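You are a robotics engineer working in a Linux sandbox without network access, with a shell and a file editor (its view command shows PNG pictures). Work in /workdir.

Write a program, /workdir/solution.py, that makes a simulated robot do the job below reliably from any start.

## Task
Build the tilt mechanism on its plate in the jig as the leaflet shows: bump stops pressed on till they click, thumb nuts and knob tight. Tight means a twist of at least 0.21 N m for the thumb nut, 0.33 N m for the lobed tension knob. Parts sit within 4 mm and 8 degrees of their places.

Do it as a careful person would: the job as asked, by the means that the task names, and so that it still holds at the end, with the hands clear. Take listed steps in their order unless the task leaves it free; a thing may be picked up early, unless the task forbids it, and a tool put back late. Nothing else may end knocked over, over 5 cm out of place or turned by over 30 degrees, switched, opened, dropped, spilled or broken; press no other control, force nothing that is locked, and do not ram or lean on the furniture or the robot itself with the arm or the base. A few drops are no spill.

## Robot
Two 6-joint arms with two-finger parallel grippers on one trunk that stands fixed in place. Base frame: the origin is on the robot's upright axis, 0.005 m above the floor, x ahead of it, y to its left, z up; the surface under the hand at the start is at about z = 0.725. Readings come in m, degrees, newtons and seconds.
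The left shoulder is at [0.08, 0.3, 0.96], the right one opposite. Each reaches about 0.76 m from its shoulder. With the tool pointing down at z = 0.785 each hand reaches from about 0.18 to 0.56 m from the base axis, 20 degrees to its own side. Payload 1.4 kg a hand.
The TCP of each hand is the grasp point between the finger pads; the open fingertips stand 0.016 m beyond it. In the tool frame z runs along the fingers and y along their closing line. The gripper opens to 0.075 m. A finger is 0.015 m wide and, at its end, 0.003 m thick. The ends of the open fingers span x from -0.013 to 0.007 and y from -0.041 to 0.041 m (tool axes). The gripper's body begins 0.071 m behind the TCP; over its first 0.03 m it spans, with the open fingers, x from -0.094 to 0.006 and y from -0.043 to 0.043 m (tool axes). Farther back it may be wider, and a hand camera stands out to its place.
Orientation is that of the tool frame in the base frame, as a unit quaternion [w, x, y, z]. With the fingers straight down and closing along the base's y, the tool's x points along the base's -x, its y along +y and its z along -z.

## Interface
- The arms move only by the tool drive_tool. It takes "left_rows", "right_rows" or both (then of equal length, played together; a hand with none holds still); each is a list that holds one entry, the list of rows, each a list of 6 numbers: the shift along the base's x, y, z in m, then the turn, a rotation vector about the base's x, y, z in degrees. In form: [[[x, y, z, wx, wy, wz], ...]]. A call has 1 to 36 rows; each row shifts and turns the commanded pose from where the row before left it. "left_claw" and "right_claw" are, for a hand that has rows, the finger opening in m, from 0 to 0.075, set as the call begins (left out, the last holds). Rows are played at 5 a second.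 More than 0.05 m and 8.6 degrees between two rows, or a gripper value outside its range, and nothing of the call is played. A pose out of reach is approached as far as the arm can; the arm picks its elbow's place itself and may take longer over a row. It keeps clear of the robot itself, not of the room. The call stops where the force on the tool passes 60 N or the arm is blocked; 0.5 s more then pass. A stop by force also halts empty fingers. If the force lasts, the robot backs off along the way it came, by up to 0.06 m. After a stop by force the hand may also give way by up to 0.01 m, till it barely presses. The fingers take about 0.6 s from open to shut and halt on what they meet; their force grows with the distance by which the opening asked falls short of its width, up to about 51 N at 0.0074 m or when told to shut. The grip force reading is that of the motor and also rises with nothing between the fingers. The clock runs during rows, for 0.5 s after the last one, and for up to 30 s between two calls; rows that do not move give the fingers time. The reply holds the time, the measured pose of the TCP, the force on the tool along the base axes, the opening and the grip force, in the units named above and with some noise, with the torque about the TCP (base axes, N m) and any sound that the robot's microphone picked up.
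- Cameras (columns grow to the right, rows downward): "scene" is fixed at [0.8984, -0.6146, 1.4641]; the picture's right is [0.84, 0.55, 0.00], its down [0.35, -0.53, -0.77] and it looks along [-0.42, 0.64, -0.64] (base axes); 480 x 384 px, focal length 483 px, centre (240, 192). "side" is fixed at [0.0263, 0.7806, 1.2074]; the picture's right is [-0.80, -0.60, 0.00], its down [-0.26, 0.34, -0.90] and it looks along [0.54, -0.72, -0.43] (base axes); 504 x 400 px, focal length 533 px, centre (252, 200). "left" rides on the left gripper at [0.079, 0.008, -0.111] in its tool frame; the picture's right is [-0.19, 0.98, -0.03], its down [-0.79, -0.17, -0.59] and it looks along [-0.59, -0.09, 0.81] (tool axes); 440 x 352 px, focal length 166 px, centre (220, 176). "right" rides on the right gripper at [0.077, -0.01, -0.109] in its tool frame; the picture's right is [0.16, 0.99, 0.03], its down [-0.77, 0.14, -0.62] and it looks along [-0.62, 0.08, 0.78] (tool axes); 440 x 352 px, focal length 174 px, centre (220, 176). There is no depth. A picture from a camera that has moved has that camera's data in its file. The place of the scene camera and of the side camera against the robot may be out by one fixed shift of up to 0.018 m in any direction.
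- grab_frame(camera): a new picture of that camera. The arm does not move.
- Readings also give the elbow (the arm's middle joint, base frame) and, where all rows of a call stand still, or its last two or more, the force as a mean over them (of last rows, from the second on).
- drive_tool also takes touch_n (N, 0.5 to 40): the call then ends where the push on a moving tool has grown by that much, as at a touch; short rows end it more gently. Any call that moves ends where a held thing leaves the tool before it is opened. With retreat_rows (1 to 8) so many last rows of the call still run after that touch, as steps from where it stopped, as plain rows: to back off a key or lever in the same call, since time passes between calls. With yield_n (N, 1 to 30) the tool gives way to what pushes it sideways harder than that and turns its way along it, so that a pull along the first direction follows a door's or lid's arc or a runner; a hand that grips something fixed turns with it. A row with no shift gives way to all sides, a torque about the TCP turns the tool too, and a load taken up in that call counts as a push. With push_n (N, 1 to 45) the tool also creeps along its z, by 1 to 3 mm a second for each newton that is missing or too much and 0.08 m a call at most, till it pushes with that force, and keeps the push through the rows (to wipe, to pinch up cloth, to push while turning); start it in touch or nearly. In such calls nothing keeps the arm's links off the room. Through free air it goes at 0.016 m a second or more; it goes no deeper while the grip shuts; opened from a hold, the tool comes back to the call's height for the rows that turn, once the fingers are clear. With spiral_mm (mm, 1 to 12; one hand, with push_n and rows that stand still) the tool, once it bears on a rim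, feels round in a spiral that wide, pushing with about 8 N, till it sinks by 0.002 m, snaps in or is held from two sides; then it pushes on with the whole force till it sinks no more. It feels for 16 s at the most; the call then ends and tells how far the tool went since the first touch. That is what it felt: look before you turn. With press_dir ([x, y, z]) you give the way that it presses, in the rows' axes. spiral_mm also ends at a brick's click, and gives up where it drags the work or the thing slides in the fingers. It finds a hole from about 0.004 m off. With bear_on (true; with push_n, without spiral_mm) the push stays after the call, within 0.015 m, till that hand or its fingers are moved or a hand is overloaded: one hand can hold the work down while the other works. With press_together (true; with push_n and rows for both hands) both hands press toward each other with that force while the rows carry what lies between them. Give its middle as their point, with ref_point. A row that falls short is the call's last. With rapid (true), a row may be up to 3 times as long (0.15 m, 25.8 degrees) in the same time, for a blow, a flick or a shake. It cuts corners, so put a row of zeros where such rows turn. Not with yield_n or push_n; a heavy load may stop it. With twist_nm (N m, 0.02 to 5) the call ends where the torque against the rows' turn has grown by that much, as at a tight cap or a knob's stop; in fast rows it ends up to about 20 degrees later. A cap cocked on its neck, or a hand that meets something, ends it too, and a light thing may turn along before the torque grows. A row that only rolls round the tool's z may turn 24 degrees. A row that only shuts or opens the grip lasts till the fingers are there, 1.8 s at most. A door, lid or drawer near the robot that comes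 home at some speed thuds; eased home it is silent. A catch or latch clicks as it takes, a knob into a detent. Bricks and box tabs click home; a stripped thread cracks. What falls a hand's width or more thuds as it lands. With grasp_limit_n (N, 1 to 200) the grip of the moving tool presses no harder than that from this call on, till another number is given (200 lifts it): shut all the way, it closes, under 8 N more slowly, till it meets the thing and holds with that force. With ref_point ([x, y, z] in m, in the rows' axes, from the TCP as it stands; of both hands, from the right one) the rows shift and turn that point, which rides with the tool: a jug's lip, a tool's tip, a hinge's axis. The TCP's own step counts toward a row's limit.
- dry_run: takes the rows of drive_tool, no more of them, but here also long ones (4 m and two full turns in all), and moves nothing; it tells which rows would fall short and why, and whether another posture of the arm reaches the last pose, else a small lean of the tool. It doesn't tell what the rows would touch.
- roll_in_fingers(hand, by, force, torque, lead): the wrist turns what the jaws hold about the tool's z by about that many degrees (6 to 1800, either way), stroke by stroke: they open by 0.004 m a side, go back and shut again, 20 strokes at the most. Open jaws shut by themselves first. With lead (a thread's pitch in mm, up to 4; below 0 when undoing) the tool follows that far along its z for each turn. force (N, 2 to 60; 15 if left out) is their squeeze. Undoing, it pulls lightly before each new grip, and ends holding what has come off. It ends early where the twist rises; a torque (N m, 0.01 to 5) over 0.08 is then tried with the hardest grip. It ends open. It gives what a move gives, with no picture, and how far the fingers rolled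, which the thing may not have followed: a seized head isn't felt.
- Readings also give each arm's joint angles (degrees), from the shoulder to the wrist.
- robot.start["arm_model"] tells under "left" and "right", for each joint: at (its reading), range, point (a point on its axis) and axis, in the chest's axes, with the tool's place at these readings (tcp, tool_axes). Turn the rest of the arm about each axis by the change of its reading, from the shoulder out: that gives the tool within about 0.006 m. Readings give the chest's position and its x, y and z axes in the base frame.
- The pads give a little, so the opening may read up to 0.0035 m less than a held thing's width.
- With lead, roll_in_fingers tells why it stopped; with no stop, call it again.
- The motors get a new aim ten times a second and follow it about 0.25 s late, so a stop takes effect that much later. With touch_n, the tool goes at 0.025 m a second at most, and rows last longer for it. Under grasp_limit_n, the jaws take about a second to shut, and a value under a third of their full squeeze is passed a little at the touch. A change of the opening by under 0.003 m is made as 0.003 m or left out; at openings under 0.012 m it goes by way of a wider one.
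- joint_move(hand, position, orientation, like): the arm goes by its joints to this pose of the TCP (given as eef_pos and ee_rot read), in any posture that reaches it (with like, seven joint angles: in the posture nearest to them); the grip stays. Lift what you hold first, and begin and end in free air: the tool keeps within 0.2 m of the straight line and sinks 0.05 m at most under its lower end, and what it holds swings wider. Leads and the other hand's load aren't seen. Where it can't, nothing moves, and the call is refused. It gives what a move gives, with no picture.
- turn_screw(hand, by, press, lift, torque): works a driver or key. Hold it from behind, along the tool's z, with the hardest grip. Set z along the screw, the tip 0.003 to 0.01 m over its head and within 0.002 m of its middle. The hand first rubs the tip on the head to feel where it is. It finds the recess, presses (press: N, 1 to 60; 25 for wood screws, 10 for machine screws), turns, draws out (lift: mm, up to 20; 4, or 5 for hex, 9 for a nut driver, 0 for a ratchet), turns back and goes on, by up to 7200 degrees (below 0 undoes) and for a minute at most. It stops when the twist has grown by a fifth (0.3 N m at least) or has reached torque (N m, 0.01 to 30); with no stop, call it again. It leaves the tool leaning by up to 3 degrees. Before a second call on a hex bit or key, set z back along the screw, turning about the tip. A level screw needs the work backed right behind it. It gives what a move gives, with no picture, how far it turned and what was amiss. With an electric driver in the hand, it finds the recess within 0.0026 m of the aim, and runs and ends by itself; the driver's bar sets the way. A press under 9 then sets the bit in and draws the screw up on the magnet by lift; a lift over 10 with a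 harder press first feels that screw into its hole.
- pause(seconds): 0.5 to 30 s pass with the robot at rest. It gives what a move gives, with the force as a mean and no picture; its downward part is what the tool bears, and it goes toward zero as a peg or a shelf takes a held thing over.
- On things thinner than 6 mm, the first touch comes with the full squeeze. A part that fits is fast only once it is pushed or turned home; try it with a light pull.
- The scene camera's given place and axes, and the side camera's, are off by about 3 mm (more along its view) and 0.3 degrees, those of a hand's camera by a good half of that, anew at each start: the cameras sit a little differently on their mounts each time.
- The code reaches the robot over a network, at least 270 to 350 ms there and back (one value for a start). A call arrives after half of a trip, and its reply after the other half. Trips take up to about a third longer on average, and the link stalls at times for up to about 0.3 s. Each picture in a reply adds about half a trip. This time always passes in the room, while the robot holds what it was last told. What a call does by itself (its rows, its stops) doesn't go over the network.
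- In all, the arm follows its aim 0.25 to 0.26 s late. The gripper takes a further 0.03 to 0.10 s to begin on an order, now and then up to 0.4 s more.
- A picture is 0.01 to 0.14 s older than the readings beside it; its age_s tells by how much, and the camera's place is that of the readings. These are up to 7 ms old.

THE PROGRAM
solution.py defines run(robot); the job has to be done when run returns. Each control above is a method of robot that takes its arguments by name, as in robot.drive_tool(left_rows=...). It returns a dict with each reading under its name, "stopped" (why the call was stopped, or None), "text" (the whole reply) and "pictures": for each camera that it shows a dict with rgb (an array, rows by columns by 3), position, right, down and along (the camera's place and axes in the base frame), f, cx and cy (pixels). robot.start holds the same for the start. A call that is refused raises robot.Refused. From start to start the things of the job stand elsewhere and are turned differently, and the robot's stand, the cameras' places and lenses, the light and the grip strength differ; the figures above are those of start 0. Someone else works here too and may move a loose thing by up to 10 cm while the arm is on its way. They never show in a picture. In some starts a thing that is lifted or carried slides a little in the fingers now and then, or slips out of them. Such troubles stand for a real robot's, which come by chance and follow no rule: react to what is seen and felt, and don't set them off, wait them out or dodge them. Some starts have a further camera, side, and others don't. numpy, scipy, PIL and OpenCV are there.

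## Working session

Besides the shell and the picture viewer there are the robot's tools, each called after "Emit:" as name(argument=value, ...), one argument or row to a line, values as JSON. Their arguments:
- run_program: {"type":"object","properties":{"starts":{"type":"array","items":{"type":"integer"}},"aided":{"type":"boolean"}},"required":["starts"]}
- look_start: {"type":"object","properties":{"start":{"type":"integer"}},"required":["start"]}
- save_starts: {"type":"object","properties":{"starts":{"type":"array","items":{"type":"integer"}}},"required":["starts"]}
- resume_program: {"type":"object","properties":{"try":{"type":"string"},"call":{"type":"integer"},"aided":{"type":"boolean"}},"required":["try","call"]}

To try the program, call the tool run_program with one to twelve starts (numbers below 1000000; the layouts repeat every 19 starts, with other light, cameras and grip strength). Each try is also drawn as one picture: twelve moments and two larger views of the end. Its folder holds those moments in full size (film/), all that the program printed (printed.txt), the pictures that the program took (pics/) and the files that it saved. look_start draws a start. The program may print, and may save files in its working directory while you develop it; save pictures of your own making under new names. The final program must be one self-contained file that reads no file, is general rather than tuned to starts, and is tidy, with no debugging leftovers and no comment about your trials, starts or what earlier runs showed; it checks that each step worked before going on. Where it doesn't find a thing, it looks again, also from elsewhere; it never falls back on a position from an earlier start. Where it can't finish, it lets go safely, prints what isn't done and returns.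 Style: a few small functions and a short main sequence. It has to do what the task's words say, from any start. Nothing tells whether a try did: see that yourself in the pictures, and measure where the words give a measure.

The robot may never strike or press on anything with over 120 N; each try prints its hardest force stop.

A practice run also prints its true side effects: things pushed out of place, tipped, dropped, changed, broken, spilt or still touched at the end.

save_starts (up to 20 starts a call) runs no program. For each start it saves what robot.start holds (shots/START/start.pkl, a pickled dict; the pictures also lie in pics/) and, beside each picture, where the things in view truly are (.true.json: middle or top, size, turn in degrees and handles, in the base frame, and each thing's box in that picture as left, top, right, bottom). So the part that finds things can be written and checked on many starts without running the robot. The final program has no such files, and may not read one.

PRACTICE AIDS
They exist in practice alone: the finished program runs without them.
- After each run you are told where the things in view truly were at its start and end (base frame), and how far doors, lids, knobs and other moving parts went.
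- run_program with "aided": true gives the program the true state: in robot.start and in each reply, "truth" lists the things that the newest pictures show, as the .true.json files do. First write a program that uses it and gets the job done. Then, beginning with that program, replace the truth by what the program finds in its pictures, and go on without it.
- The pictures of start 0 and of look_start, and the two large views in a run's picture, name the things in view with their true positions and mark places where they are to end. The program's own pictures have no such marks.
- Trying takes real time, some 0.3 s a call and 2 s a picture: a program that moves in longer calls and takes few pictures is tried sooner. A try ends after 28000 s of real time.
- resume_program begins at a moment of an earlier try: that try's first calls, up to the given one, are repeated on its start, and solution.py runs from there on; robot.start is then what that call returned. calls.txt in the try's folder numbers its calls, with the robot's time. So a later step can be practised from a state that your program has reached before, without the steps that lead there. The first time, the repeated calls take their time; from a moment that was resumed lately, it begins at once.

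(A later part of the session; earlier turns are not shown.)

```bash
cd /workdir && cat src/h_find.py src/i_bench.py
```

```text
from g_plan import *
# ---------------------------------------------------------------- finding parts in the pictures

CELL, TILE = 3, 24
PALE, LONG = (BUSH, SLEEVE, DISC, PIN), (LEVER, COVER)
EASIEST_FIRST = [LEVER, PIN, COVER, KNOB, DISC, TENSION_SPRING, STOP, NUT, SMALL_SPRING, BUSH, SLEEVE]
# The heights of some ends, and whether they have a bore.
ENDS = {SLEEVE: {0: True, 30: True}, NUT: {0: True, 13: True}, KNOB: {0: True}, STOP: {21: False}}
RESTING, LEANING = np.diag([3, 3, 0.7, 2, 2, 10]) ** 2, np.diag([3, 3, 3, 10, 10, 10]) ** 2


def grain(view):
    """For each pixel the direction of the edge there as a doubled angle, faint ones fading out, and whether it is free."""
    if not hasattr(view, "grain"):
        smooth = cv2.GaussianBlur(view.rgb, (0, 0), 0.7)
        slope = (cv2.Sobel(smooth, -1, 1, 0) + 1j * cv2.Sobel(smooth, -1, 0, 1)) / 8
        energy = np.sum(np.abs(slope) ** 2, -1)
        doubled = np.sum(slope ** 2, -1) / (energy + 12 + 4 * np.median(energy)) * view.free
        view.grain = np.dstack([127 * doubled.real, 127 * doubled.imag, view.free]).astype(np.int8)
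    return view.grain


def edge_scores(shape, poses, shifts, views):
    """How well a shape's edges run along the pictures' edges, from -1 to 1, for each pose with each shift.

    Edges in the shape's main direction count less, as any straight line would match those.
    """
    total, weight = np.zeros((2, len(poses), len(shifts)))
    for view in views:
        owner, points, normals, length = shape.edges(poses, view)
        local = np.float32((points - place_of(view.pose)) @ view.pose[:3, :3]).T[:, :, None] + np.float32(shifts @ view.pose[:3, :3]).T[:, None]
        pixels = np.float32(view.focal) * local[:2] / np.maximum(local[2], 1) + np.float32(view.centre + 0.5)[:, None, None]
        image = grain(view)
        found = image[pixels[1].clip(0, len(image) - 1).astype(int), pixels[0].clip(0, image.shape[1] - 1).astype(int)]
        shares = np.float32((owner == np.arange(len(poses))[:, None]) * np.minimum(length, 8))
        doubled = (normals @ [1, 1j]) ** 2
        bias = (shares @ doubled / (shares.sum(1) + 1))[owner]
        bias /= np.maximum(np.abs(bias) / 0.3, 1)
        doubled = np.complex64((doubled - bias) / (1 - np.abs(bias) ** 2) / 127)[:, None]
        total += shares @ (found[..., 0] * doubled.real + found[..., 1] * doubled.imag)
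        weight += shares @ found[..., 2]
    return total / (weight + 25)


def bore_scores(kind, poses, shifts, views):
    """For each pose with each shift: up to 1 for dark spots at its bores, down to -1 for one on a closed end that faces up."""
    total, weight = np.zeros((2, len(poses), len(shifts)))
    for view, (height, bored) in product(views, ENDS.get(kind, {}).items()):
        rings = carry(poses, loft(circle(6), (3.5, height), (13.5, height)).reshape(-1, 3))[:, None] + shifts[:, None]
        facing = np.sum(unit(place_of(view.pose) - rings[:, :, 0]) * poses[:, None, :3, 2], -1) * np.sign(height - 1)
        pixels = view.project(rings)
        light = np.log(sample(view.rgb, pixels).max(-1) + 4)
        share = np.maximum(facing - 0.2, 0) * view.shows(pixels).all(-1)
        spot = np.clip((np.median(light[..., 6:], -1) - light[..., :6].min(-1) - 0.25) / 0.5, 0, 1)
        total += share * spot * (1 if bored else -poses[:, None, 2, 2].clip(0))
        weight += share
    return total / (weight + 0.05)


def blot_scores(kind, poses, shifts, view):
    """For each pose with each shift: up to 1 where the part's outline is filled with a warm colour or a glare that ends there."""
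    middle, scores = carry(poses[0], kind.middle), []
    centre, zoom = view.project(middle), 1.3 * max(view.depth(middle), 30) / view.focal
    patch = np.log(np.float32(sample(view.pixels, centre + np.mgrid[-50:51, -50:51].T / zoom)) + 6)
    warmth, glare = ((cue - np.percentile(cue, 70) - 0.5).clip(0) for cue in (3 * (patch[..., 0] - patch[..., 2]), 5 * patch.mean(-1)))
    blot = np.minimum(warmth + glare, 1)
    for pose in poses:
        inside = np.zeros((55, 55), np.float32)
        for solid in Part(kind, pose).solids:
            cv2.fillConvexPoly(inside, cv2.convexHull(np.int32((view.project(solid).reshape(-1, 2) - centre) * 0.96 * zoom + 27.5).clip(0, 54)), 1)
        pattern = (2 * inside - cv2.dilate(inside, np.ones((9, 9)))) / inside.sum()
        scores.append(sample(cv2.filter2D(blot, -1, pattern), (view.project(middle + shifts) - centre) * zoom + 50))
    return np.array(scores)


def match(kind, poses, shifts, views):
    """The score of each pose with each shift; the edges of a nut alone don't tell how it lies."""
    scores = edge_scores(kind.shape, poses, shifts, views) + 0.3 * bore_scores(kind, poses, shifts, views)
    if kind is NUT:
        return 0.6 * scores + sum(blot_scores(kind, poses, shifts, view) / len(views) for view in views) - 0.4
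    return scores


def best_matches(kind, poses, shifts, views):
    """The best few of these poses, the best that points the other way and a nut's first two, each with its best shift and its score."""
    scores = match(kind, poses, shifts, views)
    order = np.argsort(-scores.max(1))
    reverse = order[poses[order, :3, 2] @ poses[order[0], :3, 2] < -0.5]
    chosen = dict.fromkeys([*order[:3], *reverse[:1], *order[(order < 2) & (kind is NUT)]])
    return [(scores[i].max(), shift(shifts[scores[i].argmax()]) @ poses[i]) for i in chosen]


def colours_at(view, pixels):
    red, green, blue = np.log(sample(cv2.blur(view.rgb, (3, 3)), pixels).clip(3) / view.hand.white).T
    return np.float32(np.c_[red - green, green - blue, np.log(np.exp([red, green, blue]).mean(0))])


def within(colour, colours):
    return np.all((colours > colour[0]) & (colours < colour[1]), 1)


def score_of(kind, pose, views):
    """How well the views show a part at this pose; the wrong colour halves the score."""
    inside = carry(pose, 0.25 * kind.middle + 0.75 * kind.shape.points)
    share = sum(within(kind.colour, colours_at(view, view.project(inside))).mean() / len(views) for view in views)
    return match(kind, pose[None], np.zeros((1, 3)), views)[0, 0] * min(0.5 + 1.7 * share, 1)


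def settle(kind, pose, views, doubt=RESTING):
    """A guess of a part's pose fitted to the views, with its score."""
    pose = fit_shape(kind.shape, pose, views, doubt, (4, 3, 2, 1.5))[0]
    return score_of(kind, pose, views), pose


def propped(kind, pose, views):
    """The same for a long part that may lie askew on other things: it is rolled and swung about either end, ever more finely."""
    length, width, up = np.eye(3)[np.argsort(-kind.size)]
    steps = np.linspace(-1, 1, 9)
    swings = np.r_[[a * width + b * up for a, b in product(steps, steps)], 4 * np.outer(steps, length)]
    for angle, end in product((8, 4, 2), (0.4, -0.4)):
        pivot = shift(kind.middle + end * kind.size * length)
        pose = best_matches(kind, pose @ pivot @ turn(angle * swings) @ inv(pivot), angle / 3 * np.r_[[0 * Z], np.eye(3), -np.eye(3)], views)[0][1]
    return settle(kind, pose, views, LEANING)


def locate(part, view, reach=9):
    """A part's score and pose in a new view, near where it was thought to be; farther if the view shows little of the jig."""
    kind, poses, views, reach = part.kind, part.pose[None], [view], reach + 8 * (view.agree < 80)
    if kind not in (COVER, *HOMES):
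        poses = np.r_[poses, part.rests]
    steps = np.linspace(-reach, reach, reach + 1)
    guesses = best_matches(kind, poses, plan_points(steps, steps, 0).reshape(-1, 3), views)
    found = [settle(kind, pose, views) for _, pose in [(part.score, part.pose)] + guesses]
    found = [(score, kind.nearest_twin(pose, part.pose)) for score, pose in found]
    return max(found, key=lambda guess: guess[0] + bonus(kind, guess[1], part.pose))


def bonus(kind, pose, before=None):
    """Parts mostly stand upright, and mostly stay on the face that they lay on."""
    tilt = tilt_of(pose)
    stays = before is not None and abs(tilt - tilt_of(before)) < 15
    if kind is NUT:
        return np.interp(tilt, [0, 43, 90, 180], [0.06, -0.03, 0.02 + 0.12 * stays, 0.06 * stays])
    return 0.06 * (tilt < 10) + 0.12 * (stays and not 25 < tilt < 65)


def best_views(views, point, ground, count=4):
    """The nearest views in which nothing that is known stands before this point."""
    good = []
    for view in views:
        sight = place_of(view.pose) - point
        ray = point + unit(sight) * np.arange(24, 140, 2.)[:, None]
        if view.depth(point) > 60 and view.shows(view.project(point)) and np.all(ray[:, 2] > ground.height(ray)):
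            good.append((norm(sight), view))
    return [view for _, view in sorted(good, key=lambda pair: pair[0])[:count]]


class Search:
    """A search for parts among those cells of a grid on the floor that are marked as open."""

    def __init__(self, views, cells, open_cells):
        self.views, self.cells, self.open, self.seen = views, cells, open_cells, []
        self.found, self.untried = defaultdict(list), defaultdict(open_cells.copy)
        points = self.cells + 6 * Z
        for view in views:
            shown = np.nonzero(open_cells & view.shows(view.project(points)) & (view.depth(points) > 40))
            pixels = view.project(points[shown])
            edges = grain(view)[..., :2] / np.float32(127)
            cornered = cv2.blur(norm(edges, axis=-1), (15, 15)) - norm(cv2.blur(edges, (15, 15)), axis=-1)
            weights = (200 / norm(points[shown] - place_of(view.pose), axis=-1)) ** 4
            self.seen.append((shown, colours_at(view, pixels), sample(cornered, pixels) > 0.12, np.float32(weights)))

    def likely(self, kind):
        """How much of what the pictures show round each cell looks like this kind, or at least like some small thing."""
        votes, total = np.zeros((2,) + self.cells.shape[:2])
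        for shown, colours, cornered, weights in self.seen:
            alike = within(CRIMSON if kind is LEVER else kind.colour, colours) * (cornered if kind in PALE else 1)
            votes[shown] += weights * np.maximum(alike, 0.22 * cornered)
            total[shown] += weights
        window = (int(kind.size.min() / CELL / 2) | 1,) * 2
        likely = cv2.blur(votes / (total + 0.1) * self.open, (31, 31) if kind is COVER else window) * self.open
        return likely * np.where(self.cells[..., 2] < 0, 0.5, 1) if kind is COVER else likely

    def guesses(self, kind, ground, least):
        """For each patch of likely cells that has not been tried yet the best few ways to lie there, each with its score."""
        likely = self.likely(kind) * (ground.height(self.cells, 2) < self.cells[..., 2] + (16 if kind is COVER else 2))
        least *= {COVER: 1.6 * likely.max(), SMALL_SPRING: 0.5}.get(kind, 1)
        for _ in range(200):
            index = np.unravel_index((likely * self.untried[kind]).argmax(), likely.shape)
            if likely[index] < max(least, 0.15):
                break
            peak = self.cells[index]
            patch = (norm((self.cells - peak)[..., :2], axis=-1) < TILE / 2 + 1) & self.untried[kind]
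            shifts, self.untried[kind][patch] = self.cells[patch & (likely > 0.3 * likely[index])] - peak, False
            yield best_matches(kind, shift(peak) @ kind.rests, shifts, best_views(self.views, peak + 10 * Z, ground))

    def find(self, kind, count, parts, least):
        """Guesses at the so many parts of a kind that are missing, where they are at least this likely; the best first."""
        ground, found = Ground(solids_of(parts)), self.found[kind]
        if kind in HOMES:
            score, pose = settle(kind, HOMES[kind], best_views(self.views, carry(HOMES[kind], kind.middle), ground))
            found.append((2 * score, pose))
        if not any(kind in HOMES and part.sure for part in apart(kind, found, parts)):
            for patch in sorted(self.guesses(kind, ground, least), key=lambda patch: -patch[0][0])[:2 * count + 4]:
                views = best_views(self.views, carry(patch[0][1], kind.middle), ground)
                found += [settle(kind, pose, views) for _, pose in patch]
            doubtful = [part for part in apart(kind, found, parts)[:2] if kind in LONG and part.score < 0.6]
            found += [propped(kind, part.pose, best_views(self.views, part.middle, ground)) for part in doubtful]
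        return apart(kind, found, parts)


def apart(kind, found, parts):
    """The fair ones of these scored poses as parts, the best first, without those that overlap the jig or another part."""
    kept = []
    for score, pose in sorted(found, key=lambda guess: -guess[0] - bonus(kind, guess[1])):
        part = Part(kind, pose, score)
        sunk = kind not in HOMES and part.middle[2] < BARE.height(part.middle, -1) + 2
        if score > kind.sure_score / 2 and not sunk and not any(part.overlaps(other) for other in parts + kept):
            kept.append(part)
    return kept
from h_find import *
# ---------------------------------------------------------------- moving about the bench

# Tool poses for a look round: x and y in the base frame, heading, lean and roll, for the left hand.
STATIONS = [(320, 300, 0, -15, 0), (360, 460, 30, 15, 100), (560, 420, 15, 30, 100), (640, 420, 10, 40, 100),
            (520, 420, 15, 15, 100), (520, 300, 0, 0, 100), (520, 140, -20, 15, 70), (600, 260, -5, 30, 0),
            (600, 100, -20, 30, -100), (480, 100, -25, 0, -100), (280, 140, -35, -15, -70), (320, 180, -25, -15, -35),
            (360, 220, -15, -15, -35)]
PARKING = (270, 430, 30, 0, 0)
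BEAM = block((0, 178), (-700, 700), (0, 865))
TABLE_EDGE, WIDE_OPEN, HOVER = 190, 99, 40


def table_colour(views):
    """How the bare table in front of the jig looks in these views."""
    points = plan_points(np.arange(-230, -150, 10.), np.arange(-400, 400, 10.), TABLE).reshape(-1, 3)
    pixels = [view.project(points[view.depth(points) > 30]) for view in views]
    return np.median(np.concatenate([sample(view.rgb, at)[view.shows(at)] for view, at in zip(views, pixels) if len(at)]), 0)


class Bench:
    """The hands and the parts as far as they are known; ghosts are parts that turned out not to be there."""

    def __init__(self, robot):
        self.belief, self.parts, self.ghosts, self.failures, self.surveys, self.stale = Belief(), [], [], [], 0, True
        self.hands = [Hand(robot, self.belief, side) for side in ("left", "right")]
        self.robot, self.home = robot, None
        self.find_jig(robot.start)

    def find_jig(self, reply):
        """Take the jig's rough place from the scene camera."""
        scene = reply["pictures"]["scene"]
        self.belief.move_jig(search_jig(View(scene, self.belief.to_jig(camera_pose(scene))), 200), 15)

    def ground(self, *without):
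        beam = carry(self.belief.to_jig(np.eye(4)), BEAM / self.belief.size)
        return Ground([beam] + solids_of(part for part in self.parts if part not in without))

    def station(self, hand, x, y, heading, lean, roll, height=135):
        sign = 1 if hand.side == "left" else -1
        pose = tool_pose([x, sign * y, self.belief.mean[2] + height], sign * heading, lean) @ turn(Z, sign * roll)
        return self.belief.to_jig(pose)

    def park(self, hand):
        if not hand.parked:
            self.cross(hand, self.station(hand, *PARKING, height=190))
        hand.parked = True

    def clear_hands(self):
        for hand in self.hands:
            self.park(hand)

    def travel(self, hand, goal, gap=None, exact=True):
        """Cross over to a goal, with the other hand out of the way."""
        self.park(self.hands[hand is self.hands[0]])
        hand.parked = False
        if not self.cross(hand, goal, gap, exact) and exact:
            raise Failed(f"the {hand.side} hand did not get through")

    def cross(self, hand, goal, gap=None, exact=False):
        """Go up as far as needed, across, and down to the goal; tells whether the hand got through."""
        gaps = np.unique(np.linspace(hand.gap, hand.gap if gap is None else min(gap, 80), 3).round())
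        points = np.concatenate(sum(map(hand.points, gaps), []))[::2]
        if hand.part:
            points = np.r_[points, carry(hand.hold, hand.part.kind.shape.points)]
        low = line(hand.side, hand.aim, self.belief.reading(hand.side, goal))
        lifts = 12 - self.ground(hand.part).headroom(np.array([self.belief.tool(hand.side, aim) for aim in low]), points, 14)
        steps_apart = np.abs(np.arange(len(low)) - np.arange(len(low))[:, None])
        high = raised(low, np.max(lifts - 5 * np.maximum(steps_apart - 2, 0), 1).clip(0))
        up, down = (paced(np.array(ends), 150) * int(norm(ends[0] - ends[1]) > 2) for ends in ((low[0], high[0]), (high[-1], low[-1])))
        if up and gap is not None and not hand.follow(up):
            return False
        path = up * (gap is None) + paced(high, 200) + down
        return hand.glide(path[:-1] + [low[-1]], gap) if exact else hand.follow(path, gap=gap)

    def clutter(self, hand):
        return solids_of(part for part in self.parts if part.fitted or part is hand.part)

    def look(self, hand, vague=0):
        if hand.part:
            hand.part.pose = hand.pose @ hand.hold
        return hand.look(self.clutter(hand), vague)

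    def look_round(self):
        """Pictures from all the stations, which lie a little differently each time.

        They are studied over and over with growing trust, so that no single one leads the belief astray.
        """
        views, change = [], np.array([-12, -10, 0, 0, 0, 8]) * (self.surveys % 3)
        for hand, station in product(sorted(self.hands, key=lambda hand: hand.parked), STATIONS):
            self.travel(hand, self.station(hand, *(np.r_[station, 135] + change)), WIDE_OPEN, exact=False)
            views.append(self.look(hand, 16))
        for vague in (6, 2, 0):
            views = [view.hand.look_back(view, self.clutter(view.hand), vague) for view in views]
        return views

    def survey(self):
        """Look the whole bench over with both hands, and find the loose parts anew."""
        for _ in range(3):
            self.belief.doubt_jig(8)
            views = self.look_round()
            if np.mean([view.agree for view in views]) > 60:
                break
            self.clear_hands()
            self.find_jig(self.robot.grab_frame(camera="scene"))
        else:
            raise Failed("the jig is not to be found")
        if self.home is None:
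            self.home = self.belief.to_base(np.eye(4))
            for hand in self.hands:
                hand.white = table_colour([view for view in views if view.hand is hand])
        self.parts = [part for part in self.parts if part.fitted]
        self.search(views)
        self.ghosts, self.surveys, self.stale = [], self.surveys + 1, False

    def lose(self, part, *ghosts):
        self.parts.remove(part)
        self.ghosts, self.stale = self.ghosts + list(ghosts), True

    def with_failures(self, part):
        """Tell a part which grasps have failed near it."""
        part.failures = [grasp for grasp in self.failures if norm(place_of(grasp) - part.middle) < 40]
        return part

    def loose(self):
        return [part for part in self.parts if not part.fitted]

    def missing(self, *kinds):
        return sum(seat.kind in kinds for seat in SEATS) - sum(part.kind in kinds for part in self.parts)

    def search(self, views):
        """Find what is missing, in front of the leaflet and on the table: first what is plain, then the rest from close by."""
        cells = plan_points(np.arange(-380, 570, CELL), np.arange(-690, 690, CELL), 0)
        cells[..., 2] = (COVERED if any(part.covers for part in self.parts) else BARE).floor(cells)
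        base = carry(self.belief.to_base(np.eye(4)), cells * self.belief.size)
        x, y, _ = np.moveaxis(carry(inv(self.home), base) / self.belief.size, -1, 0)
        search = Search(views, cells, (base[..., 0] > TABLE_EDGE) & (x < np.where(np.abs(y) < 245, 220, 290)) & (np.abs(y) < 530))
        for kind in filter(self.missing, EASIEST_FIRST):
            self.parts += [part for part in self.guesses(search, kind, 0.5) if part.sure][:self.missing(kind)]
        for kind in filter(self.missing, EASIEST_FIRST):
            for part in self.guesses(search, kind, 0.2)[:self.missing(kind) + 3]:
                if self.missing(kind) and (part.sure or self.confirms(part)):
                    self.parts.append(part)

    def guesses(self, search, kind, least):
        return search.find(kind, self.missing(kind), self.parts + [ghost for ghost in self.ghosts if ghost.kind is kind], least)

    def confirms(self, part):
        """Whether a picture from as close as a hand gets shows this part."""
        ground, ways = self.ground(), []
        backs, leans = np.reshape(np.meshgrid([20, 50, 100, 170], [-20, 0, 20, 40]), (2, -1))
        for hand in self.hands:
            tools = tool_pose(70 * Z - np.outer(backs, X), 0 * leans, leans)
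            tools = shift(part.middle) @ turn(Z, heading_of(part.middle - hand.shoulder)) @ tools
            tools = raised(tools, np.maximum(15 - ground.headroom(tools, np.concatenate(hand.points(78)), 14), 0))
            costs = strain(hand, tools) + norm(place_of(tools) - part.middle, axis=1) / 20
            ways.append(Way(costs.min(), hand, tools[costs.argmin()]))
        way = cheapest(ways)
        if way.cost == np.inf:
            return False
        self.travel(way.hand, way.grasp, WIDE_OPEN, exact=False)
        part.score, part.pose = locate(part, self.look(way.hand), 5)
        return part.score > 0.75 * part.kind.sure_score and not any(map(part.overlaps, self.parts))
```

```bash
cd /workdir && cat src/j_work.py src/k_fit.py
```

```text
from i_bench import *
# ---------------------------------------------------------------- taking and putting down

PEG = Kind("peg", MIRROR, 0, Shape([drum(12, 0, 15)]), [(None, 10 * Z, 12)], SPINS, [SPINS[:1]])


def feel_hold(bench, hand, lifted=True):
    """Look how the part sits in the fingers: it can slide sideways or, once lifted, downward, and the cover can turn."""
    if hand.gap < 3:
        raise Failed(f"the {hand.part.kind.name} has slipped out")
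    view, kind = bench.look(hand).without([LONG_STUD_SOLID]), hand.part.kind
    pad, start = hand.pose @ shift(PAD), hand.pose @ hand.hold

    def slipped(steps):
        return np.array([pad @ nudge(step) @ inv(pad) @ start for step in steps])
    slips = [np.r_[-pad[2, :3] if lifted else np.cross(pad[2, :3], Y) * 0.6, 0, 0, 0]]
    slips += [np.r_[0, 0, 0, hand.hold[:3, 2]]] * (kind is COVER)
    for slip in slips[::-1]:
        starts = slipped(np.outer(np.r_[0, -12:13] if slip[3:].any() else np.r_[0, -5:9], slip))
        scores = edge_scores(kind.shape, starts, np.zeros((1, 3)), [view])[:, 0]
        start = starts[scores.argmax() * (scores.max() > max(scores[0] + 0.15, 0.3))]
    spread = step_between(start, slipped(np.r_[np.diag([0.4, 0.2, 0.3, 0.5, 1.5, 0.5]), 1.5 * np.array(slips)]))
    hand.hold = inv(hand.pose) @ fit_shape(kind.shape, start, [view], spread.T @ spread)[0]


def find_under(bench, hand, part):
    """Look for a part under the hand, where it is thought to lie; returns the view."""
    before, view = copy(part), bench.look(hand)
    part.score, part.pose = locate(part, view)
    if part.score < min(part.kind.sure_score / 2, 0.3):
        bench.lose(part, before)
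        raise Failed(f"the {part.kind.name} is not where it was")
    if norm(part.middle - before.middle) > 6 or norm(turn_of(part.pose @ inv(before.pose))) > 9:
        raise Failed(f"the {part.kind.name} lies otherwise than thought")
    return view


def take(bench, way, part):
    """Find a part under the hand, take it the planned way and lift it a little."""
    hand, kind, before = way.hand, part.kind, copy(part)
    gap = opening(hand, bench.ground(part), way.grasp, way.width)
    bench.travel(hand, raised(way.grasp, HOVER), gap)
    view = find_under(bench, hand, part)
    grasp = shift((part.middle - before.middle) * [1, 1, 0]) @ way.grasp
    hand.home_in(raised(grasp, 24), (gap - way.width) / 5)
    hand.land(raised(grasp, 6), speed=30)
    part.pose = kind.nearest_twin(settle(kind, part.pose, [view, bench.look(hand)])[1], before.pose)
    hand.home_in(shift((part.middle - before.middle) * [1, 1, 0]) @ way.grasp, 1.2)
    hand.go(rest=4, gap=0)
    if not (-9.5 if kind is STOP else -5.5) < hand.gap - way.width < 2.5:
        hand.go(rest=2, gap=gap)
        raise Failed(f"the {kind.name} is not between the fingers")
    hand.part, hand.hold = part, centred(inv(hand.pose) @ part.pose, way.hold, kind)
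    feel_hold(bench, hand, lifted=False)
    hand.droop_doubt = 2
    hand.move(raised(hand.pose, 25), speed=50)


def centred(hold, planned, kind):
    """The hold once the pads have drawn the part to their middle and squared it up."""
    pad = carry(inv(planned), PAD)
    line = hold[:3, :3] @ planned[1, :3]
    if kind.round and abs(planned[1, 2]) < 0.5:
        line = unit(Y - hold[1, 2] * hold[:3, 2])
    square = turn(np.degrees(np.cross(line * np.sign(line[1]), Y)))
    at = carry(hold, pad)
    return shift(at * [1, 0, 1]) @ square @ shift(-at) @ hold


def let_go(hand, width):
    """Ease off, open the fingers and rise from the part."""
    if hand.part:
        hand.part.pose, hand.part = hand.pose @ hand.hold, None
    tool = hand.pose
    hand.go(raised(tool, -1), speed=40)
    hand.go(rest=2, gap=width + 8)
    hand.droop_doubt = 2
    hand.land(raised(tool, 25), speed=40)
    hand.go(raised(tool, HOVER), gap=width + 24)


def set_aside(bench, way):
    """Put the held part down on its spot."""
    hand, part = way.hand, way.hand.part
    bench.travel(hand, raised(way.goal @ inv(hand.hold), 15))
    feel_hold(bench, hand)
    tool = way.goal @ inv(hand.hold)
    hand.home_in(raised(tool, 4), 2)
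    hand.go(raised(tool, -2.5), speed=15)
    let_go(hand, way.width)
    rests = np.array([part.kind.nearest_twin(rest, part.pose) for rest in part.rests])
    part.pose = rests[likeness_of(rests, part.pose).argmax()]
    part.score, part.pose = locate(part, bench.look(hand))


def put_back(bench, way):
    """Free the hand of a part that could not be fitted; one that has slipped out is to be looked for."""
    with suppress(Failed):
        if way.hand.gap > 3:
            set_aside(bench, way._replace(goal=way.grasp @ way.hold))
    if way.hand.part:
        bench.lose(way.hand.part)
        let_go(way.hand, way.width)


def rake_in(bench, way, part):
    """Lay the shut fingers on a part that is too far off to grip, and draw it nearer."""
    hand, before = way.hand, part.middle
    bench.travel(hand, raised(way.grasp, 30), gap=0)
    find_under(bench, hand, part)
    start, end = shift((part.middle - before) * [1, 1, 0]) @ np.array([way.grasp, way.goal])
    hand.home_in(raised(start, 10), 3)
    hand.land(raised(start, -5))
    path = hand.path([start, end], 25)
    hand.follow(path, hand.bearing(path, LIGHT))
    hand.move(raised(end, 60))
    bench.lose(part)


def peg_way(bench, hand, ends):
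    """The best hold on a peg or stud on the hand's side of the jig, far from its middle, for moving it to these poses."""
    ground, ways = bench.ground(), []
    for x, y in THIN_PEGS + THICK_PEGS + STUDS:
        if y * hand.shoulder[1] > 0:
            peg = bench.with_failures(Part(PEG, shift([x, y, 0])))
            ways += [way._replace(cost=way.cost + (200 / y) ** 2 + strain(hand, ends @ way.grasp).clip(0, 99).max())
                     for way in all_picks([hand], ground, peg)[:100]]
    if not ways:
        raise Failed("the jig can't be reached")
    return cheapest(ways)


def grips_peg(bench, way):
    hand, gap = way.hand, opening(way.hand, bench.ground(), way.grasp, way.width)
    hand.parked = False
    bench.cross(hand, raised(way.grasp, 25), gap, exact=True)
    bench.look(hand)
    hand.home_in(way.grasp, 2)
    hand.go(rest=3, gap=0)
    bench.failures.append(way.grasp)
    return hand.gap > 3


def drag_jig(hands, end):
    """Lead the hands that hold the jig on by turns, each pulling the harder the more it trails; returns where the jig got to."""
    starts = poses = np.array([hand.pose for hand in hands])
    pulls = 3 * unit(place_of(end @ starts - starts))
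    for stage in paced(np.array([np.eye(4), end]), 70) + [end] * 12:
        for hand, goal, pull in zip(hands, stage @ starts, pulls):
            path = hand.path([goal], 30)
            hand.follow(path, hand.bearing(path, 1, pull - LIGHT * Z))
        poses = np.array([hand.pose for hand in hands])
        pulls = np.clip(pulls + np.clip(place_of(stage @ starts - poses) * [0.09, 0.09, 0], -1.5, 1.5), -13, 13)
        if np.abs(place_of(end @ starts - poses)[:, :2]).max() < 6 or min(hand.gap for hand in hands) < 3:
            break
    before, after = place_of(np.array([starts, poses])) * [1, 1, 0]
    return shift(after.mean(0)) @ turn(Z, heading_of(after[0] - after[1]) - heading_of(before[0] - before[1])) @ shift(-before.mean(0))


def slide_jig(bench, places):
    """Slide the jig to each x, y and heading, by a peg in each hand."""
    belief, bench.stale = bench.belief, True
    targets = np.array([shift([x, y, belief.mean[2]]) @ turn(Z, heading) for x, y, heading in places])
    for legs in (targets, targets[-1:], targets[-1:]):
        ways = [peg_way(bench, hand, belief.to_jig(legs)) for hand in bench.hands]
        bench.clear_hands()
        if all([grips_peg(bench, way) for way in ways]):
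            for target in legs:
                belief.move_jig(drag_jig(bench.hands, belief.to_jig(target)), 5)
        for hand in bench.hands:
            let_go(hand, 16)
            bench.look(hand)
        if norm((belief.mean[[0, 1, 3]] - places[-1]) * [1, 0.7, 4]) < 22:
            bench.failures = []
            return
    raise Failed("the jig does not slide to its place")
from j_work import *
# ---------------------------------------------------------------- fitting

PECKS = plan_points(np.arange(-4, 4.1, 0.5), np.arange(-4, 4.1, 0.5), 0).reshape(-1, 3)
# The mean of so many readings of the twist has to pass the torque by so much, as the joints' friction shows in them.
TWIST_MARGINS = {1: 0.25, 3: 0.12, 8: 0.06}


def offset_from(hand, goal):
    return place_of(hand.pose @ hand.hold - goal)


def is_down(hand, goal, height):
    """Whether the part is still held, in line with its goal and less than this height over it."""
    offset = offset_from(hand, goal)
    return hand.gap > 3 and norm(offset[:2]) < 4.5 and offset[2] < height


def pecks(bench, hand, seat, goal):
    """Press the held part on the rim of its seat again and again, each time where the way in is most likely to be."""
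    odds = 1 / (2 + np.sum(PECKS ** 2, 1)) ** 2
    bench.travel(hand, raised(goal @ inv(hand.hold), seat.rim + 12))
    for attempt in range(12):
        feel_hold(bench, hand)
        tool = shift(PECKS[odds.argmax()]) @ goal @ inv(hand.hold)
        hand.home_in(raised(tool, seat.rim + 4))
        hand.land(raised(tool, seat.rim - 1.5))
        odds *= 1 - 0.8 * np.exp(-np.sum((PECKS - offset_from(hand, goal))[:, :2] ** 2, 1) / 1.2)
        hand.press(min(seat.force, 6), radius=(0, 3, 5)[attempt % 3])
        yield tool
        hand.go(raised(tool, seat.rim + 9), speed=50)
        bench.belief.doubt_jig(0.5)
    raise Failed(f"the {hand.part.kind.name} does not go on")


def lower(hand, goal, tool, height):
    """Bring the held part down in stages to this height over its goal, rubbing it off any shoulder that it catches on."""
    for _ in range(6):
        stage = max(offset_from(hand, goal)[2] - 20, height)
        hand.land(raised(tool, stage), speed=30)
        if offset_from(hand, goal)[2] > stage + 6.5:
            hand.go(raised(tool, offset_from(hand, goal)[2] - 1), speed=50)
            hand.press(LIGHT, radius=4)
        elif stage == height:
            return


def push_down(hand, seat, goal, tool):
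    """Lower a part that is over its rim and press it home, a bush firmly; tells whether it got there."""
    lower(hand, goal, tool, -1.5)
    hand.press(seat.force)
    if seat.kind is BUSH and is_down(hand, goal, 4):
        hand.press(22)
        hand.press(30, shake=False)
    return is_down(hand, goal, min(seat.rim / 2.5, 5))


def swing_cover(bench, hand, seat):
    """Swing the cover round the long stud till its other holes find their studs; returns the tool's pose for its seat."""
    lower(hand, seat.pose, seat.pose @ inv(hand.hold), 20)
    feel_hold(bench, hand)
    for angle in (0, 0.6, -0.6, 0, 1.2, -1.2, 1.8, -1.8):
        tool = shift([*LONG_STUD, 0]) @ turn(Z, angle) @ inv(shift([*LONG_STUD, 0])) @ seat.pose @ inv(hand.hold)
        hand.land(raised(tool, 18), speed=30)
        hand.land(raised(tool, 10))
        hand.press(seat.force)
        if is_down(hand, seat.pose, 9):
            return tool
    raise Failed("the cover does not find its studs")


def slide_on(bench, hand, seat, goal):
    """Get the held part over the rim of its seat and down to its goal."""
    for tool in pecks(bench, hand, seat, goal):
        if seat.force > 6 and not is_down(hand, goal, seat.rim - 2.5):
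            hand.press(seat.force)
        if not is_down(hand, goal, seat.rim - 2.5):
            continue
        if seat.kind is COVER:
            tool = swing_cover(bench, hand, seat)
        if push_down(hand, seat, goal, tool):
            return


def press_till_click(hand, forces):
    for force in forces:
        if "snap" not in hand.heard:
            hand.press(force, shake=force < 25)
    return "snap" in hand.heard


def click_home(bench, hand, part, seat):
    """Press a bump stop that stands on its peg with the shut fingertips till it clicks."""
    top = poke(hand, bench.ground(part), carry(seat.pose, seat.kind.size * Z))
    for _ in range(3):
        bench.travel(hand, raised(top, 25), gap=0)
        bench.look(hand)
        hand.home_in(raised(top, 4))
        hand.go(raised(top, -3), speed=10)
        clicked = press_till_click(hand, (35, 45, 53))
        hand.go(raised(top, HOVER), speed=60)
        if clicked:
            return
    raise Failed("the bump stop does not click")


def arc_path(hand, tools):
    return paced(np.array([hand.aim] + [hand.belief.reading(hand.side, tool) for tool in tools]), 60)


def start_thread(bench, hand, seat, tools):
    """Set the held nut or knob on its stud and turn it till it holds against a light pull."""
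    goal = seat.pose @ turn(Z, heading_of((tools[0] @ hand.hold)[:3, 0]))
    for tool in pecks(bench, hand, seat, goal):
        arc = tools @ inv(tools[0]) @ raised(tool, offset_from(hand, goal)[2] - 1)
        path = arc_path(hand, arc)
        hand.follow(path, hand.bearing(path, 3))
        hand.land(arc[-1])
        low = offset_from(hand, goal)[2]
        hand.land(raised(arc[-1], 11), speed=25)
        if offset_from(hand, goal)[2] < min(low + 4, seat.rim + 0.5):
            hand.go(raised(arc[-1], 1.5), speed=30)
            hand.part.pose, hand.part = hand.pose @ hand.hold, None
            return
        hand.follow(arc_path(hand, raised(arc[::-1], 11)))


def feels_tight(hand, tools, torque):
    """Turn on in small steps; tells whether the twist stays clearly over this torque."""
    twists = []
    for tool in tools:
        hand.go(tool)
        twists.append(hand.read("ft_torque")[2])
        if any(sum(twists[-count:]) > count * (torque + margin) for count, margin in TWIST_MARGINS.items()):
            return True
    return False


def tighten(bench, hand, seat, tools):
    """Turn a nut or knob down its thread, stroke by stroke; once it resists, try with a new grip whether it is tight."""
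    torque, resists = TORQUES[seat.kind], False
    for _ in range(1200 // len(tools)):
        way_back = tools[likeness_of(tools, hand.pose).argmax()::-1]
        hand.glide([hand.aim] * 3 + arc_path(hand, way_back), gap=seat.kind.size[0] + 11)
        bench.look(hand)
        if norm(place_of(hand.pose - tools[0])) > 2:
            hand.home_in(tools[0], 2)
        hand.go(rest=3, gap=0)
        if hand.gap < seat.kind.size[0] / 2:
            break
        if resists and feels_tight(hand, tools[1:9], torque):
            return
        through = hand.follow(arc_path(hand, tools[8 * resists:]), twist_nm=torque + 0.04)
        resists = not through or hand.read("ft_torque")[2] > torque
    let_go(hand, seat.kind.size[0])
    raise Failed(f"the {seat.kind.name} does not get tight")


def insert(bench, way, seat):
    """Put the held part on its seat and make it fast."""
    hand, part = way.hand, way.hand.part
    hand.heard = ""
    if part.kind in TORQUES:
        tools = stroke(hand, bench.ground(part), seat)
        start_thread(bench, hand, seat, tools)
        tighten(bench, hand, seat, tools)
    else:
        slide_on(bench, hand, seat, way.goal)
    fast = part.kind is not STOP or press_till_click(hand, (15, 22))
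    let_go(hand, way.width)
    if not fast:
        click_home(bench, hand, part, seat)
    part.fitted, part.pose = True, way.goal
    bench.look(hand)
```

```bash
cd /workdir && cat src/l_job.py src/e_parts.py
```

```text
from k_fit import *
# ---------------------------------------------------------------- the job

WORK_PLACE = np.array([398., 0, 0])


def move_part(bench, part, seat=None):
    """Make one move with a part, toward its seat or just to where it can stand; tells whether there was one to try."""
    rest = bench.ground(part)
    way, last = plan(bench.hands, rest, bench.with_failures(part), seat)
    rake = raking_way(bench.hands, rest, part) if seat and way.cost + 2 * len(part.failures) > 10 else Way()
    way = cheapest([way, rake])
    if not way.hand:
        return False
    part.moves += 1
    try:
        if way is rake:
            rake_in(bench, way, part)
        elif last and seat:
            take(bench, way, part)
            insert(bench, way, seat)
        else:
            take(bench, way, part)
            set_aside(bench, way)
    except Failed as reason:
        print(f"Trying anew: {reason}.")
        bench.failures.append(way.grasp)
        if way.hand.part:
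            put_back(bench, way)
        elif part in bench.parts and len(part.failures) % 3 == 2:
            bench.lose(part, part)
    return True


def in_lane(part):
    """Whether a part lies on the table between the jig and the robot."""
    return part.middle[0] < -120 and abs(part.middle[1]) < 500


def clear_lane(bench):
    """Lift onto the jig what lies in its way, then stand up what would roll when it is pulled."""
    for _ in range(40):
        while bench.stale or bench.surveys < 2 and bench.missing(*EASIEST_FIRST):
            bench.survey()
        parts = [part for part in bench.loose() if part.moves < 6 and (in_lane(part) or part.kind.round and part.lying)]
        if not any(move_part(bench, part) for part in sorted(parts, key=lambda part: part.lying)):
            return


def draw_jig_near(bench):
    """Pull the jig to where the hands can work upright on it, and ease it off what it may have pushed along."""
    clear_lane(bench)
    pushing = bench.missing(*EASIEST_FIRST) > 0 or any(map(in_lane, bench.parts))
    slide_jig(bench, [WORK_PLACE - 26 * X] * pushing + [WORK_PLACE])


def neighbours(bench, part, distance):
    """The other loose parts that come this close to a part, as seen from above, and are worth another move."""
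    def outline(part):
        return carry(part.pose, part.kind.shape.points)[:, :2]
    return [other for other in bench.loose()
            if other is not part and other.moves < 6 and norm(outline(other)[:, None] - outline(part), axis=-1).min() < distance]


def make_room(bench, part):
    """Move a neighbour of a part that can't be taken; failing that, nudge the part with the jig and look anew."""
    if not any(move_part(bench, other) for other in neighbours(bench, part, 45)):
        bench.ghosts.append(part)
        slide_jig(bench, [WORK_PLACE + 28 * unit(part.middle * [3, 1, 0]), WORK_PLACE])


def fit(bench, seat):
    """Get a part onto its seat, in as many moves as it takes."""
    last_survey = bench.surveys + 5
    for _ in range(16):
        if bench.stale and bench.surveys < last_survey:
            bench.survey()
        parts = sorted((part for part in bench.loose() if part.kind is seat.kind), key=lambda part: norm(part.middle - place_of(seat.pose)))
        in_way = [part for part in neighbours(bench, Part(seat.kind, seat.pose), 8) if part not in parts]
        if not parts:
            bench.stale = True
        elif not any(move_part(bench, part) for part in in_way) and not any(move_part(bench, part, seat) for part in parts):
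            make_room(bench, parts[0])
        if any(part.fitted for part in parts):
            return
    raise Failed(f"a {seat.kind.name} could not be fitted")


def assemble(bench):
    draw_jig_near(bench)
    for seat in SEATS:
        fit(bench, seat)


def return_jig(bench):
    """Push the jig back to where it lay, stopping a little short of the leaflet."""
    if bench.home is not None:
        slide_jig(bench, [(bench.home[0, 3] - 18, bench.home[1, 3], turn_of(bench.home)[2])])


def run(robot):
    bench = Bench(robot)
    for step in (assemble, return_jig, Bench.clear_hands):
        try:
            step(bench)
        except (Failed, robot.Refused) as reason:
            print(f"Not done: {reason}.")
    for seat in SEATS[sum(part.fitted for part in bench.parts):]:
        print(f"Not fitted: a {seat.kind.name}.")
from d_shape import *
# ---------------------------------------------------------------- the jig and the parts

STUDS = [(28, 88), (-28, 88), (28, -80), (-28, -80)]
LONG_STUD = (0, -32)
THIN_PEGS, THICK_PEGS = [(74, y) for y in (172, 218, 264, 310)], [(20, 215), (90, -170), (91, -235), (95, -310)]
LONG_STUD_SOLID = drum(8, 0, 99, *LONG_STUD)
FIXTURES = [
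    loft(BOARD, (1, TABLE), (1, 0)), loft(PLATE, (1, 0), (1, PLATE_TOP)), LONG_STUD_SOLID, drum(6, 0, 15, 0, 32),
    *[drum(6, 0, 47, *stud) for stud in STUDS],
    *[drum(6, 0, 14, x, -32) for x in (-30, 30)],
    *[block((x - 10, x + 10), (-12, 20), (0, 10)) for x in (-30, 30)],
    *[block((x - 2, x + 2), (46, 66), (0, 28)) for x in (-30, 70)],
    *[block((-49, 49), (y - 7, y + 7), (0, 7)) for y in (-128, 128)],
    *[block((x - 7, x + 7), (y - 12, y + 12), (0, 7)) for x in (-92, 92) for y in (-104, 90)],
    *[drum(6, 0, 12, *peg) for peg in THIN_PEGS], *[drum(12, 0, 15, *peg) for peg in THICK_PEGS],
    *[block((x - 4, x + 4), (y - 12, y + 12), (0, 22)) for x, y in ((-68, 296), (-11, 296), (-50, 365), (60, 365))],
    *[block((-36, 36), (y - 4, y + 4), (0, 12)) for y in (-216, -316)], block((-24, -16), (334, 342), (0, 18))]


def spins(count, span=360):
    return turn(Z, np.arange(count) * span / count)


SPINS, HALF_TURNS, ON_SIDE, ON_HEAD = spins(24), spins(2), turn(Y, 90), turn(Y, 180)
# Colours against the table's: the least and most of ln(red / green), ln(green / blue) and ln(brightness).
RED = [(0.5, 0.1, -1.5), (1.5, 3, 0.3)]
CRIMSON = [(0.8, -0.6, -1.6), (2.5, 0.8, 0.1)]
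BRASS = [(0.1, 0.45, -2), (0.55, 3, 0.6)]
BLUE = [(-1.5, -1, -1.8), (0.05, -0.15, 0)]
WHITE = [(-0.05, -0.07, -0.55), (0.11, 0.15, 0.7)]
BLACK = [(-0.15, -0.15, -2.5), (0.2, 0.25, -0.75)]
SLATE = [(-0.12, -0.16, -1.2), (0.04, 0.02, 0.1)]
MIRROR = [(-0.06, -0.08, -1.2), (0.28, 0.45, 0.15)]


class Kind:
    """A kind of part, standing upright on its origin.

    Each grip is a closing line (None: any line across z), the point for the pads' middle and the width there.
    Its twins are the poses in which it works the same, its rests those in which it can lie on level ground.
    """

    def __init__(self, name, colour, sure_score, shape, grips, twins, rests):
        self.name, self.colour, self.sure_score, self.shape, self.grips = name, colour, sure_score, shape, grips
        self.twins, self.round, self.reversible = twins, len(twins) >= len(SPINS), len(twins) > len(SPINS)
        self.size = np.ptp(shape.corners, axis=0)
        self.sway = min(0.55 * np.degrees(np.arctan2(self.size[:2].min(), self.size[2])), 17)
        self.middle = (shape.corners.min(0) + shape.corners.max(0)) / 2
        self.rests = self.set_down(np.concatenate(rests))

    def nearest_twin(self, pose, other):
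        """Of the poses that are as good as this one, the most like the other."""
        twins = pose @ self.twins
        twin = twins[norm(turn_of(twins @ inv(other)), axis=1).argmin()]
        return twin @ turn(Z, self.round * turn_of(inv(twin) @ other)[2])

    def set_down(self, poses):
        """These poses, shifted so that the part's middle is over the origin and its lowest point at zero height."""
        poses = shift(-carry(poses, [self.middle])[:, 0]) @ poses
        return shift(-carry(poses, self.shape.corners)[..., 2].min(1)[:, None] * Z) @ poses


def tube(name, colour, sure_score, width, height, bore, grip_height):
    """A round part that works either way up."""
    return Kind(name, colour, sure_score, Shape([drum(width, 0, height)], [drum(bore, 0, height)]),
                [(None, grip_height * Z, width), (None, (height - grip_height) * Z, width), (Z, height / 2 * Z, height)],
                np.r_[SPINS, SPINS @ shift(height * Z) @ ON_HEAD], [SPINS[:1], spins(12, 180) @ ON_SIDE])


SADDLE = [(-12, 0), (12, 0), (12, 22), (7.2, 22), (5.4, 18.3), (5.4, 10), (-5.4, 10), (-5.4, 18.3), (-7.2, 22), (-12, 22)]
LOBES = circle(36) * (44.6 + 3.1 * np.cos(np.arange(36) * np.pi / 3))[:, None]

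STOP = Kind("bump stop", RED, 0.5, Shape([loft(circle(), (16, 0), (16, 17), (10, 21))], [drum(6.6, 0, 21)[:1]]),
            [(None, 11 * Z, 16), (Z, 10.5 * Z, 21)], SPINS, [[np.eye(4), ON_HEAD], SPINS @ ON_SIDE])
BUSH = Kind("saddle bush", WHITE, 0.45, Shape([carry(turn(Z, 90) @ turn(X, 90), loft(SADDLE, (1, -6), (1, 6)))]),
            [(Y, 16 * Z, 24), (X, 16 * Z, 12), (Z, 11 * Z, 22)], HALF_TURNS,
            [spins(12, 180), spins(12, 180) @ ON_HEAD, SPINS @ ON_SIDE, SPINS @ turn(X, 90)])
PIN = Kind("pivot pin", MIRROR, 0.42, Shape([rod((14, -42), (14, -38), (10, -38), (10, 38), (14, 38), (14, 42))]),
           [(Y, np.array([x, 0, 1.]), 10) for x in (-5, 5)], (HALF_TURNS[:, None] @ turn(X, np.arange(-18, 19, 9))).reshape(-1, 4, 4),
           [spins(36, 180)])
SMALL_SPRING = tube("small spring", BRASS, 0.38, 12.2, 14.6, 8.5, 10)
LEVER = Kind("height lever rod", MIRROR, 0.42,
             Shape([rod((8, -45), (8, -39), (14, -39), (14, -35), (8, -35), (8, -25), (14, -25), (14, -21), (8, -21), (8, 105)),
                    block((-7, 7), (-34, -4), (-1.5, 1.5)), block((105, 139), (-10.5, 10.5), (-3, 3))]),
             [(Y, np.array([35, 0, 1.]), 8)], SPINS[:1], [spins(96)])
SLEEVE = tube("spacer sleeve", MIRROR, 0.66, 14, 30, 6.5, 21)
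COVER = Kind("mechanism cover", SLATE, 0.55,
             Shape([block((-42, 42), (-99, 99), (0, 4)), drum(38, 4, 30, 0, 28)],
                   [drum(7.5, 0, 4, x, y - 4) for x, y in STUDS] + [drum(9.3, 0, 4, 0, -36), drum(28.5, 4, 30, 0, 28)[1:]]),
             [(None, np.array([0, 28, 17.]), 38)], SPINS[:1], [spins(96)])
NUT = Kind("thumb nut", BRASS, 0.55, Shape([drum(21.6, 4, 13)], [drum(6, 0, 13), drum(13, 0, 4)[:1]], [drum(13, 0, 4)]),
           [(None, 11 * Z, 22), (None, 7 * Z, 22), (Z, 6.5 * Z, 13)], SPINS,
           [[np.eye(4), ON_HEAD], SPINS @ ON_SIDE, SPINS @ turn(Y, 43)])
TENSION_SPRING = tube("tension spring", BLUE, 0.42, 21.6, 39.5, 14.5, 28)
DISC = tube("thrust disc", WHITE, 0.66, 32, 8, 9.2, 7)
KNOB = Kind("tension knob", BLACK, 0.62, Shape([loft(LOBES, (1, 9), (1, 28), (0.82, 32))], [], [drum(25, 0, 9)]),
            [(turn(Z, angle)[:3, 0], z * Z, 43 if angle % 60 else 47.7) for z in (20, 11) for angle in range(0, 180, 30)], spins(6),
            [spins(5, 60), spins(5, 60) @ ON_HEAD, SPINS @ ON_SIDE @ turn(Z, 30)])
# The cover is looked for on its rails, and the lever round its crimson paddle.
COVER.rests, LEVER.rests = raised(COVER.rests, 12), raised(spins(96), 5) @ turn(Y, 3) @ shift(-122 * X)
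COVER_PLACE = shift([0, 4, 34])

# Where the parts go, in the leaflet's order, from how far above that they first meet their seat, and the push to get them in.
Seat = namedtuple("Seat", "kind pose rim force")
SEATS = [
    *[Seat(STOP, shift([x, -32, 4]), 10, 10) for x in (30, -30)],
    *[Seat(BUSH, shift([x, 4, 4]), 6, 14) for x in (30, -30)],
    Seat(PIN, shift([0, 4, 19.5]), 11, 5),
    Seat(SMALL_SPRING, shift([0, 32, 4]), 11, 3),
    Seat(LEVER, shift([0, 56, 20.5]), 11, 4),
    *[Seat(SLEEVE, shift([*stud, 4]), 43, 5) for stud in STUDS[::-1]],
    Seat(COVER, COVER_PLACE, 65, 6),
    *[Seat(NUT, shift([*stud, 38]), 9, 5) for stud in STUDS],
    Seat(TENSION_SPRING, shift([*LONG_STUD, 38]), 61, 3),
    Seat(DISC, shift([*LONG_STUD, 78]), 21, 3),
    Seat(KNOB, shift([*LONG_STUD, 86]), 13, 5)]
TORQUES = {NUT: 0.21, KNOB: 0.33}
HOMES = {PIN: shift([-40, 296, 19.5]), LEVER: shift([-20, 365, 19.5]), DISC: shift([90, -235, 6])}


class Part:
    def __init__(self, kind, pose, score=1):
        self.kind, self.pose, self.score, self.fitted, self.failures, self.moves = kind, pose, score, False, [], 0

    def overlaps(self, other):
        """Whether either part's middle lies in or close to the other's box; the fitted cover counts as a floor."""
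        return any(np.all(np.abs(carry(inv(a.pose), b.middle) - a.kind.middle) < a.kind.size / 2 + 4)
                   for a, b in ((self, other), (other, self)) if not a.covers)

    @property
    def covers(self):
        return self.fitted and self.kind is COVER

    @property
    def sure(self):
        return self.score > self.kind.sure_score

    @property
    def lying(self):
        return 20 < tilt_of(self.pose) < 160

    @property
    def middle(self):
        return carry(self.pose, self.kind.middle)

    @property
    def rests(self):
        """The ways in which the part can lie where it is."""
        ground = COVERED if self.middle[2] > COVERED.floor(self.middle) else BARE
        return shift([*self.middle[:2], ground.floor(self.middle)]) @ self.kind.rests

    @property
    def solids(self):
        return [carry(self.pose, solid) for solid in self.kind.shape.solids]


def solids_of(parts):
    return [solid for part in parts for solid in part.solids]


class Ground:
    """A map of the heights of the table, the jig and these solids: half mm over the table for each square mm."""
    CORNER, SIZE = np.array([-450, -720]), (1050, 1440)

    def __init__(self, solids=()):
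        self.maps = {0: np.zeros(self.SIZE, np.uint16)}
        for solid in sorted([*FIXTURES, *solids], key=lambda s: s[..., 2].max()):
            rings = (solid[..., :2] - self.CORNER)[..., ::-1].round().astype(np.int32)
            outline = rings[0] if np.ptp(rings, axis=0).max() < 1 else cv2.convexHull(rings.reshape(-1, 2))
            cv2.fillPoly(self.maps[0], [outline], 2 * float(solid[..., 2].max() - TABLE))

    def height(self, points, margin=0):
        """The greatest height within the margin round each point, or the least for a margin below zero."""
        if margin not in self.maps:
            disc = cv2.getStructuringElement(cv2.MORPH_ELLIPSE, (2 * abs(margin) + 1,) * 2)
            self.maps[margin] = (cv2.dilate if margin > 0 else cv2.erode)(self.maps[0], disc)
        rows, columns = ((points[..., k] + (0.5 - self.CORNER[k])).astype(int).clip(0, self.SIZE[k] - 1) for k in (0, 1))
        return self.maps[margin][rows, columns] / 2 + TABLE

    def floor(self, points):
        """The height without what is too narrow to stand on."""
        if "floor" not in self.maps:
            self.maps["floor"] = cv2.morphologyEx(self.maps[0], cv2.MORPH_OPEN, np.ones((25, 25)))
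        return self.height(points, "floor")

    def headroom(self, poses, points, margin):
        """How far each pose could sink before one of its points comes down on something."""
        points = carry(poses, points)
        return (points[..., 2] - self.height(points, margin)).min(-1)


BARE, COVERED = Ground(), Ground(Part(COVER, COVER_PLACE).solids[:1])
```

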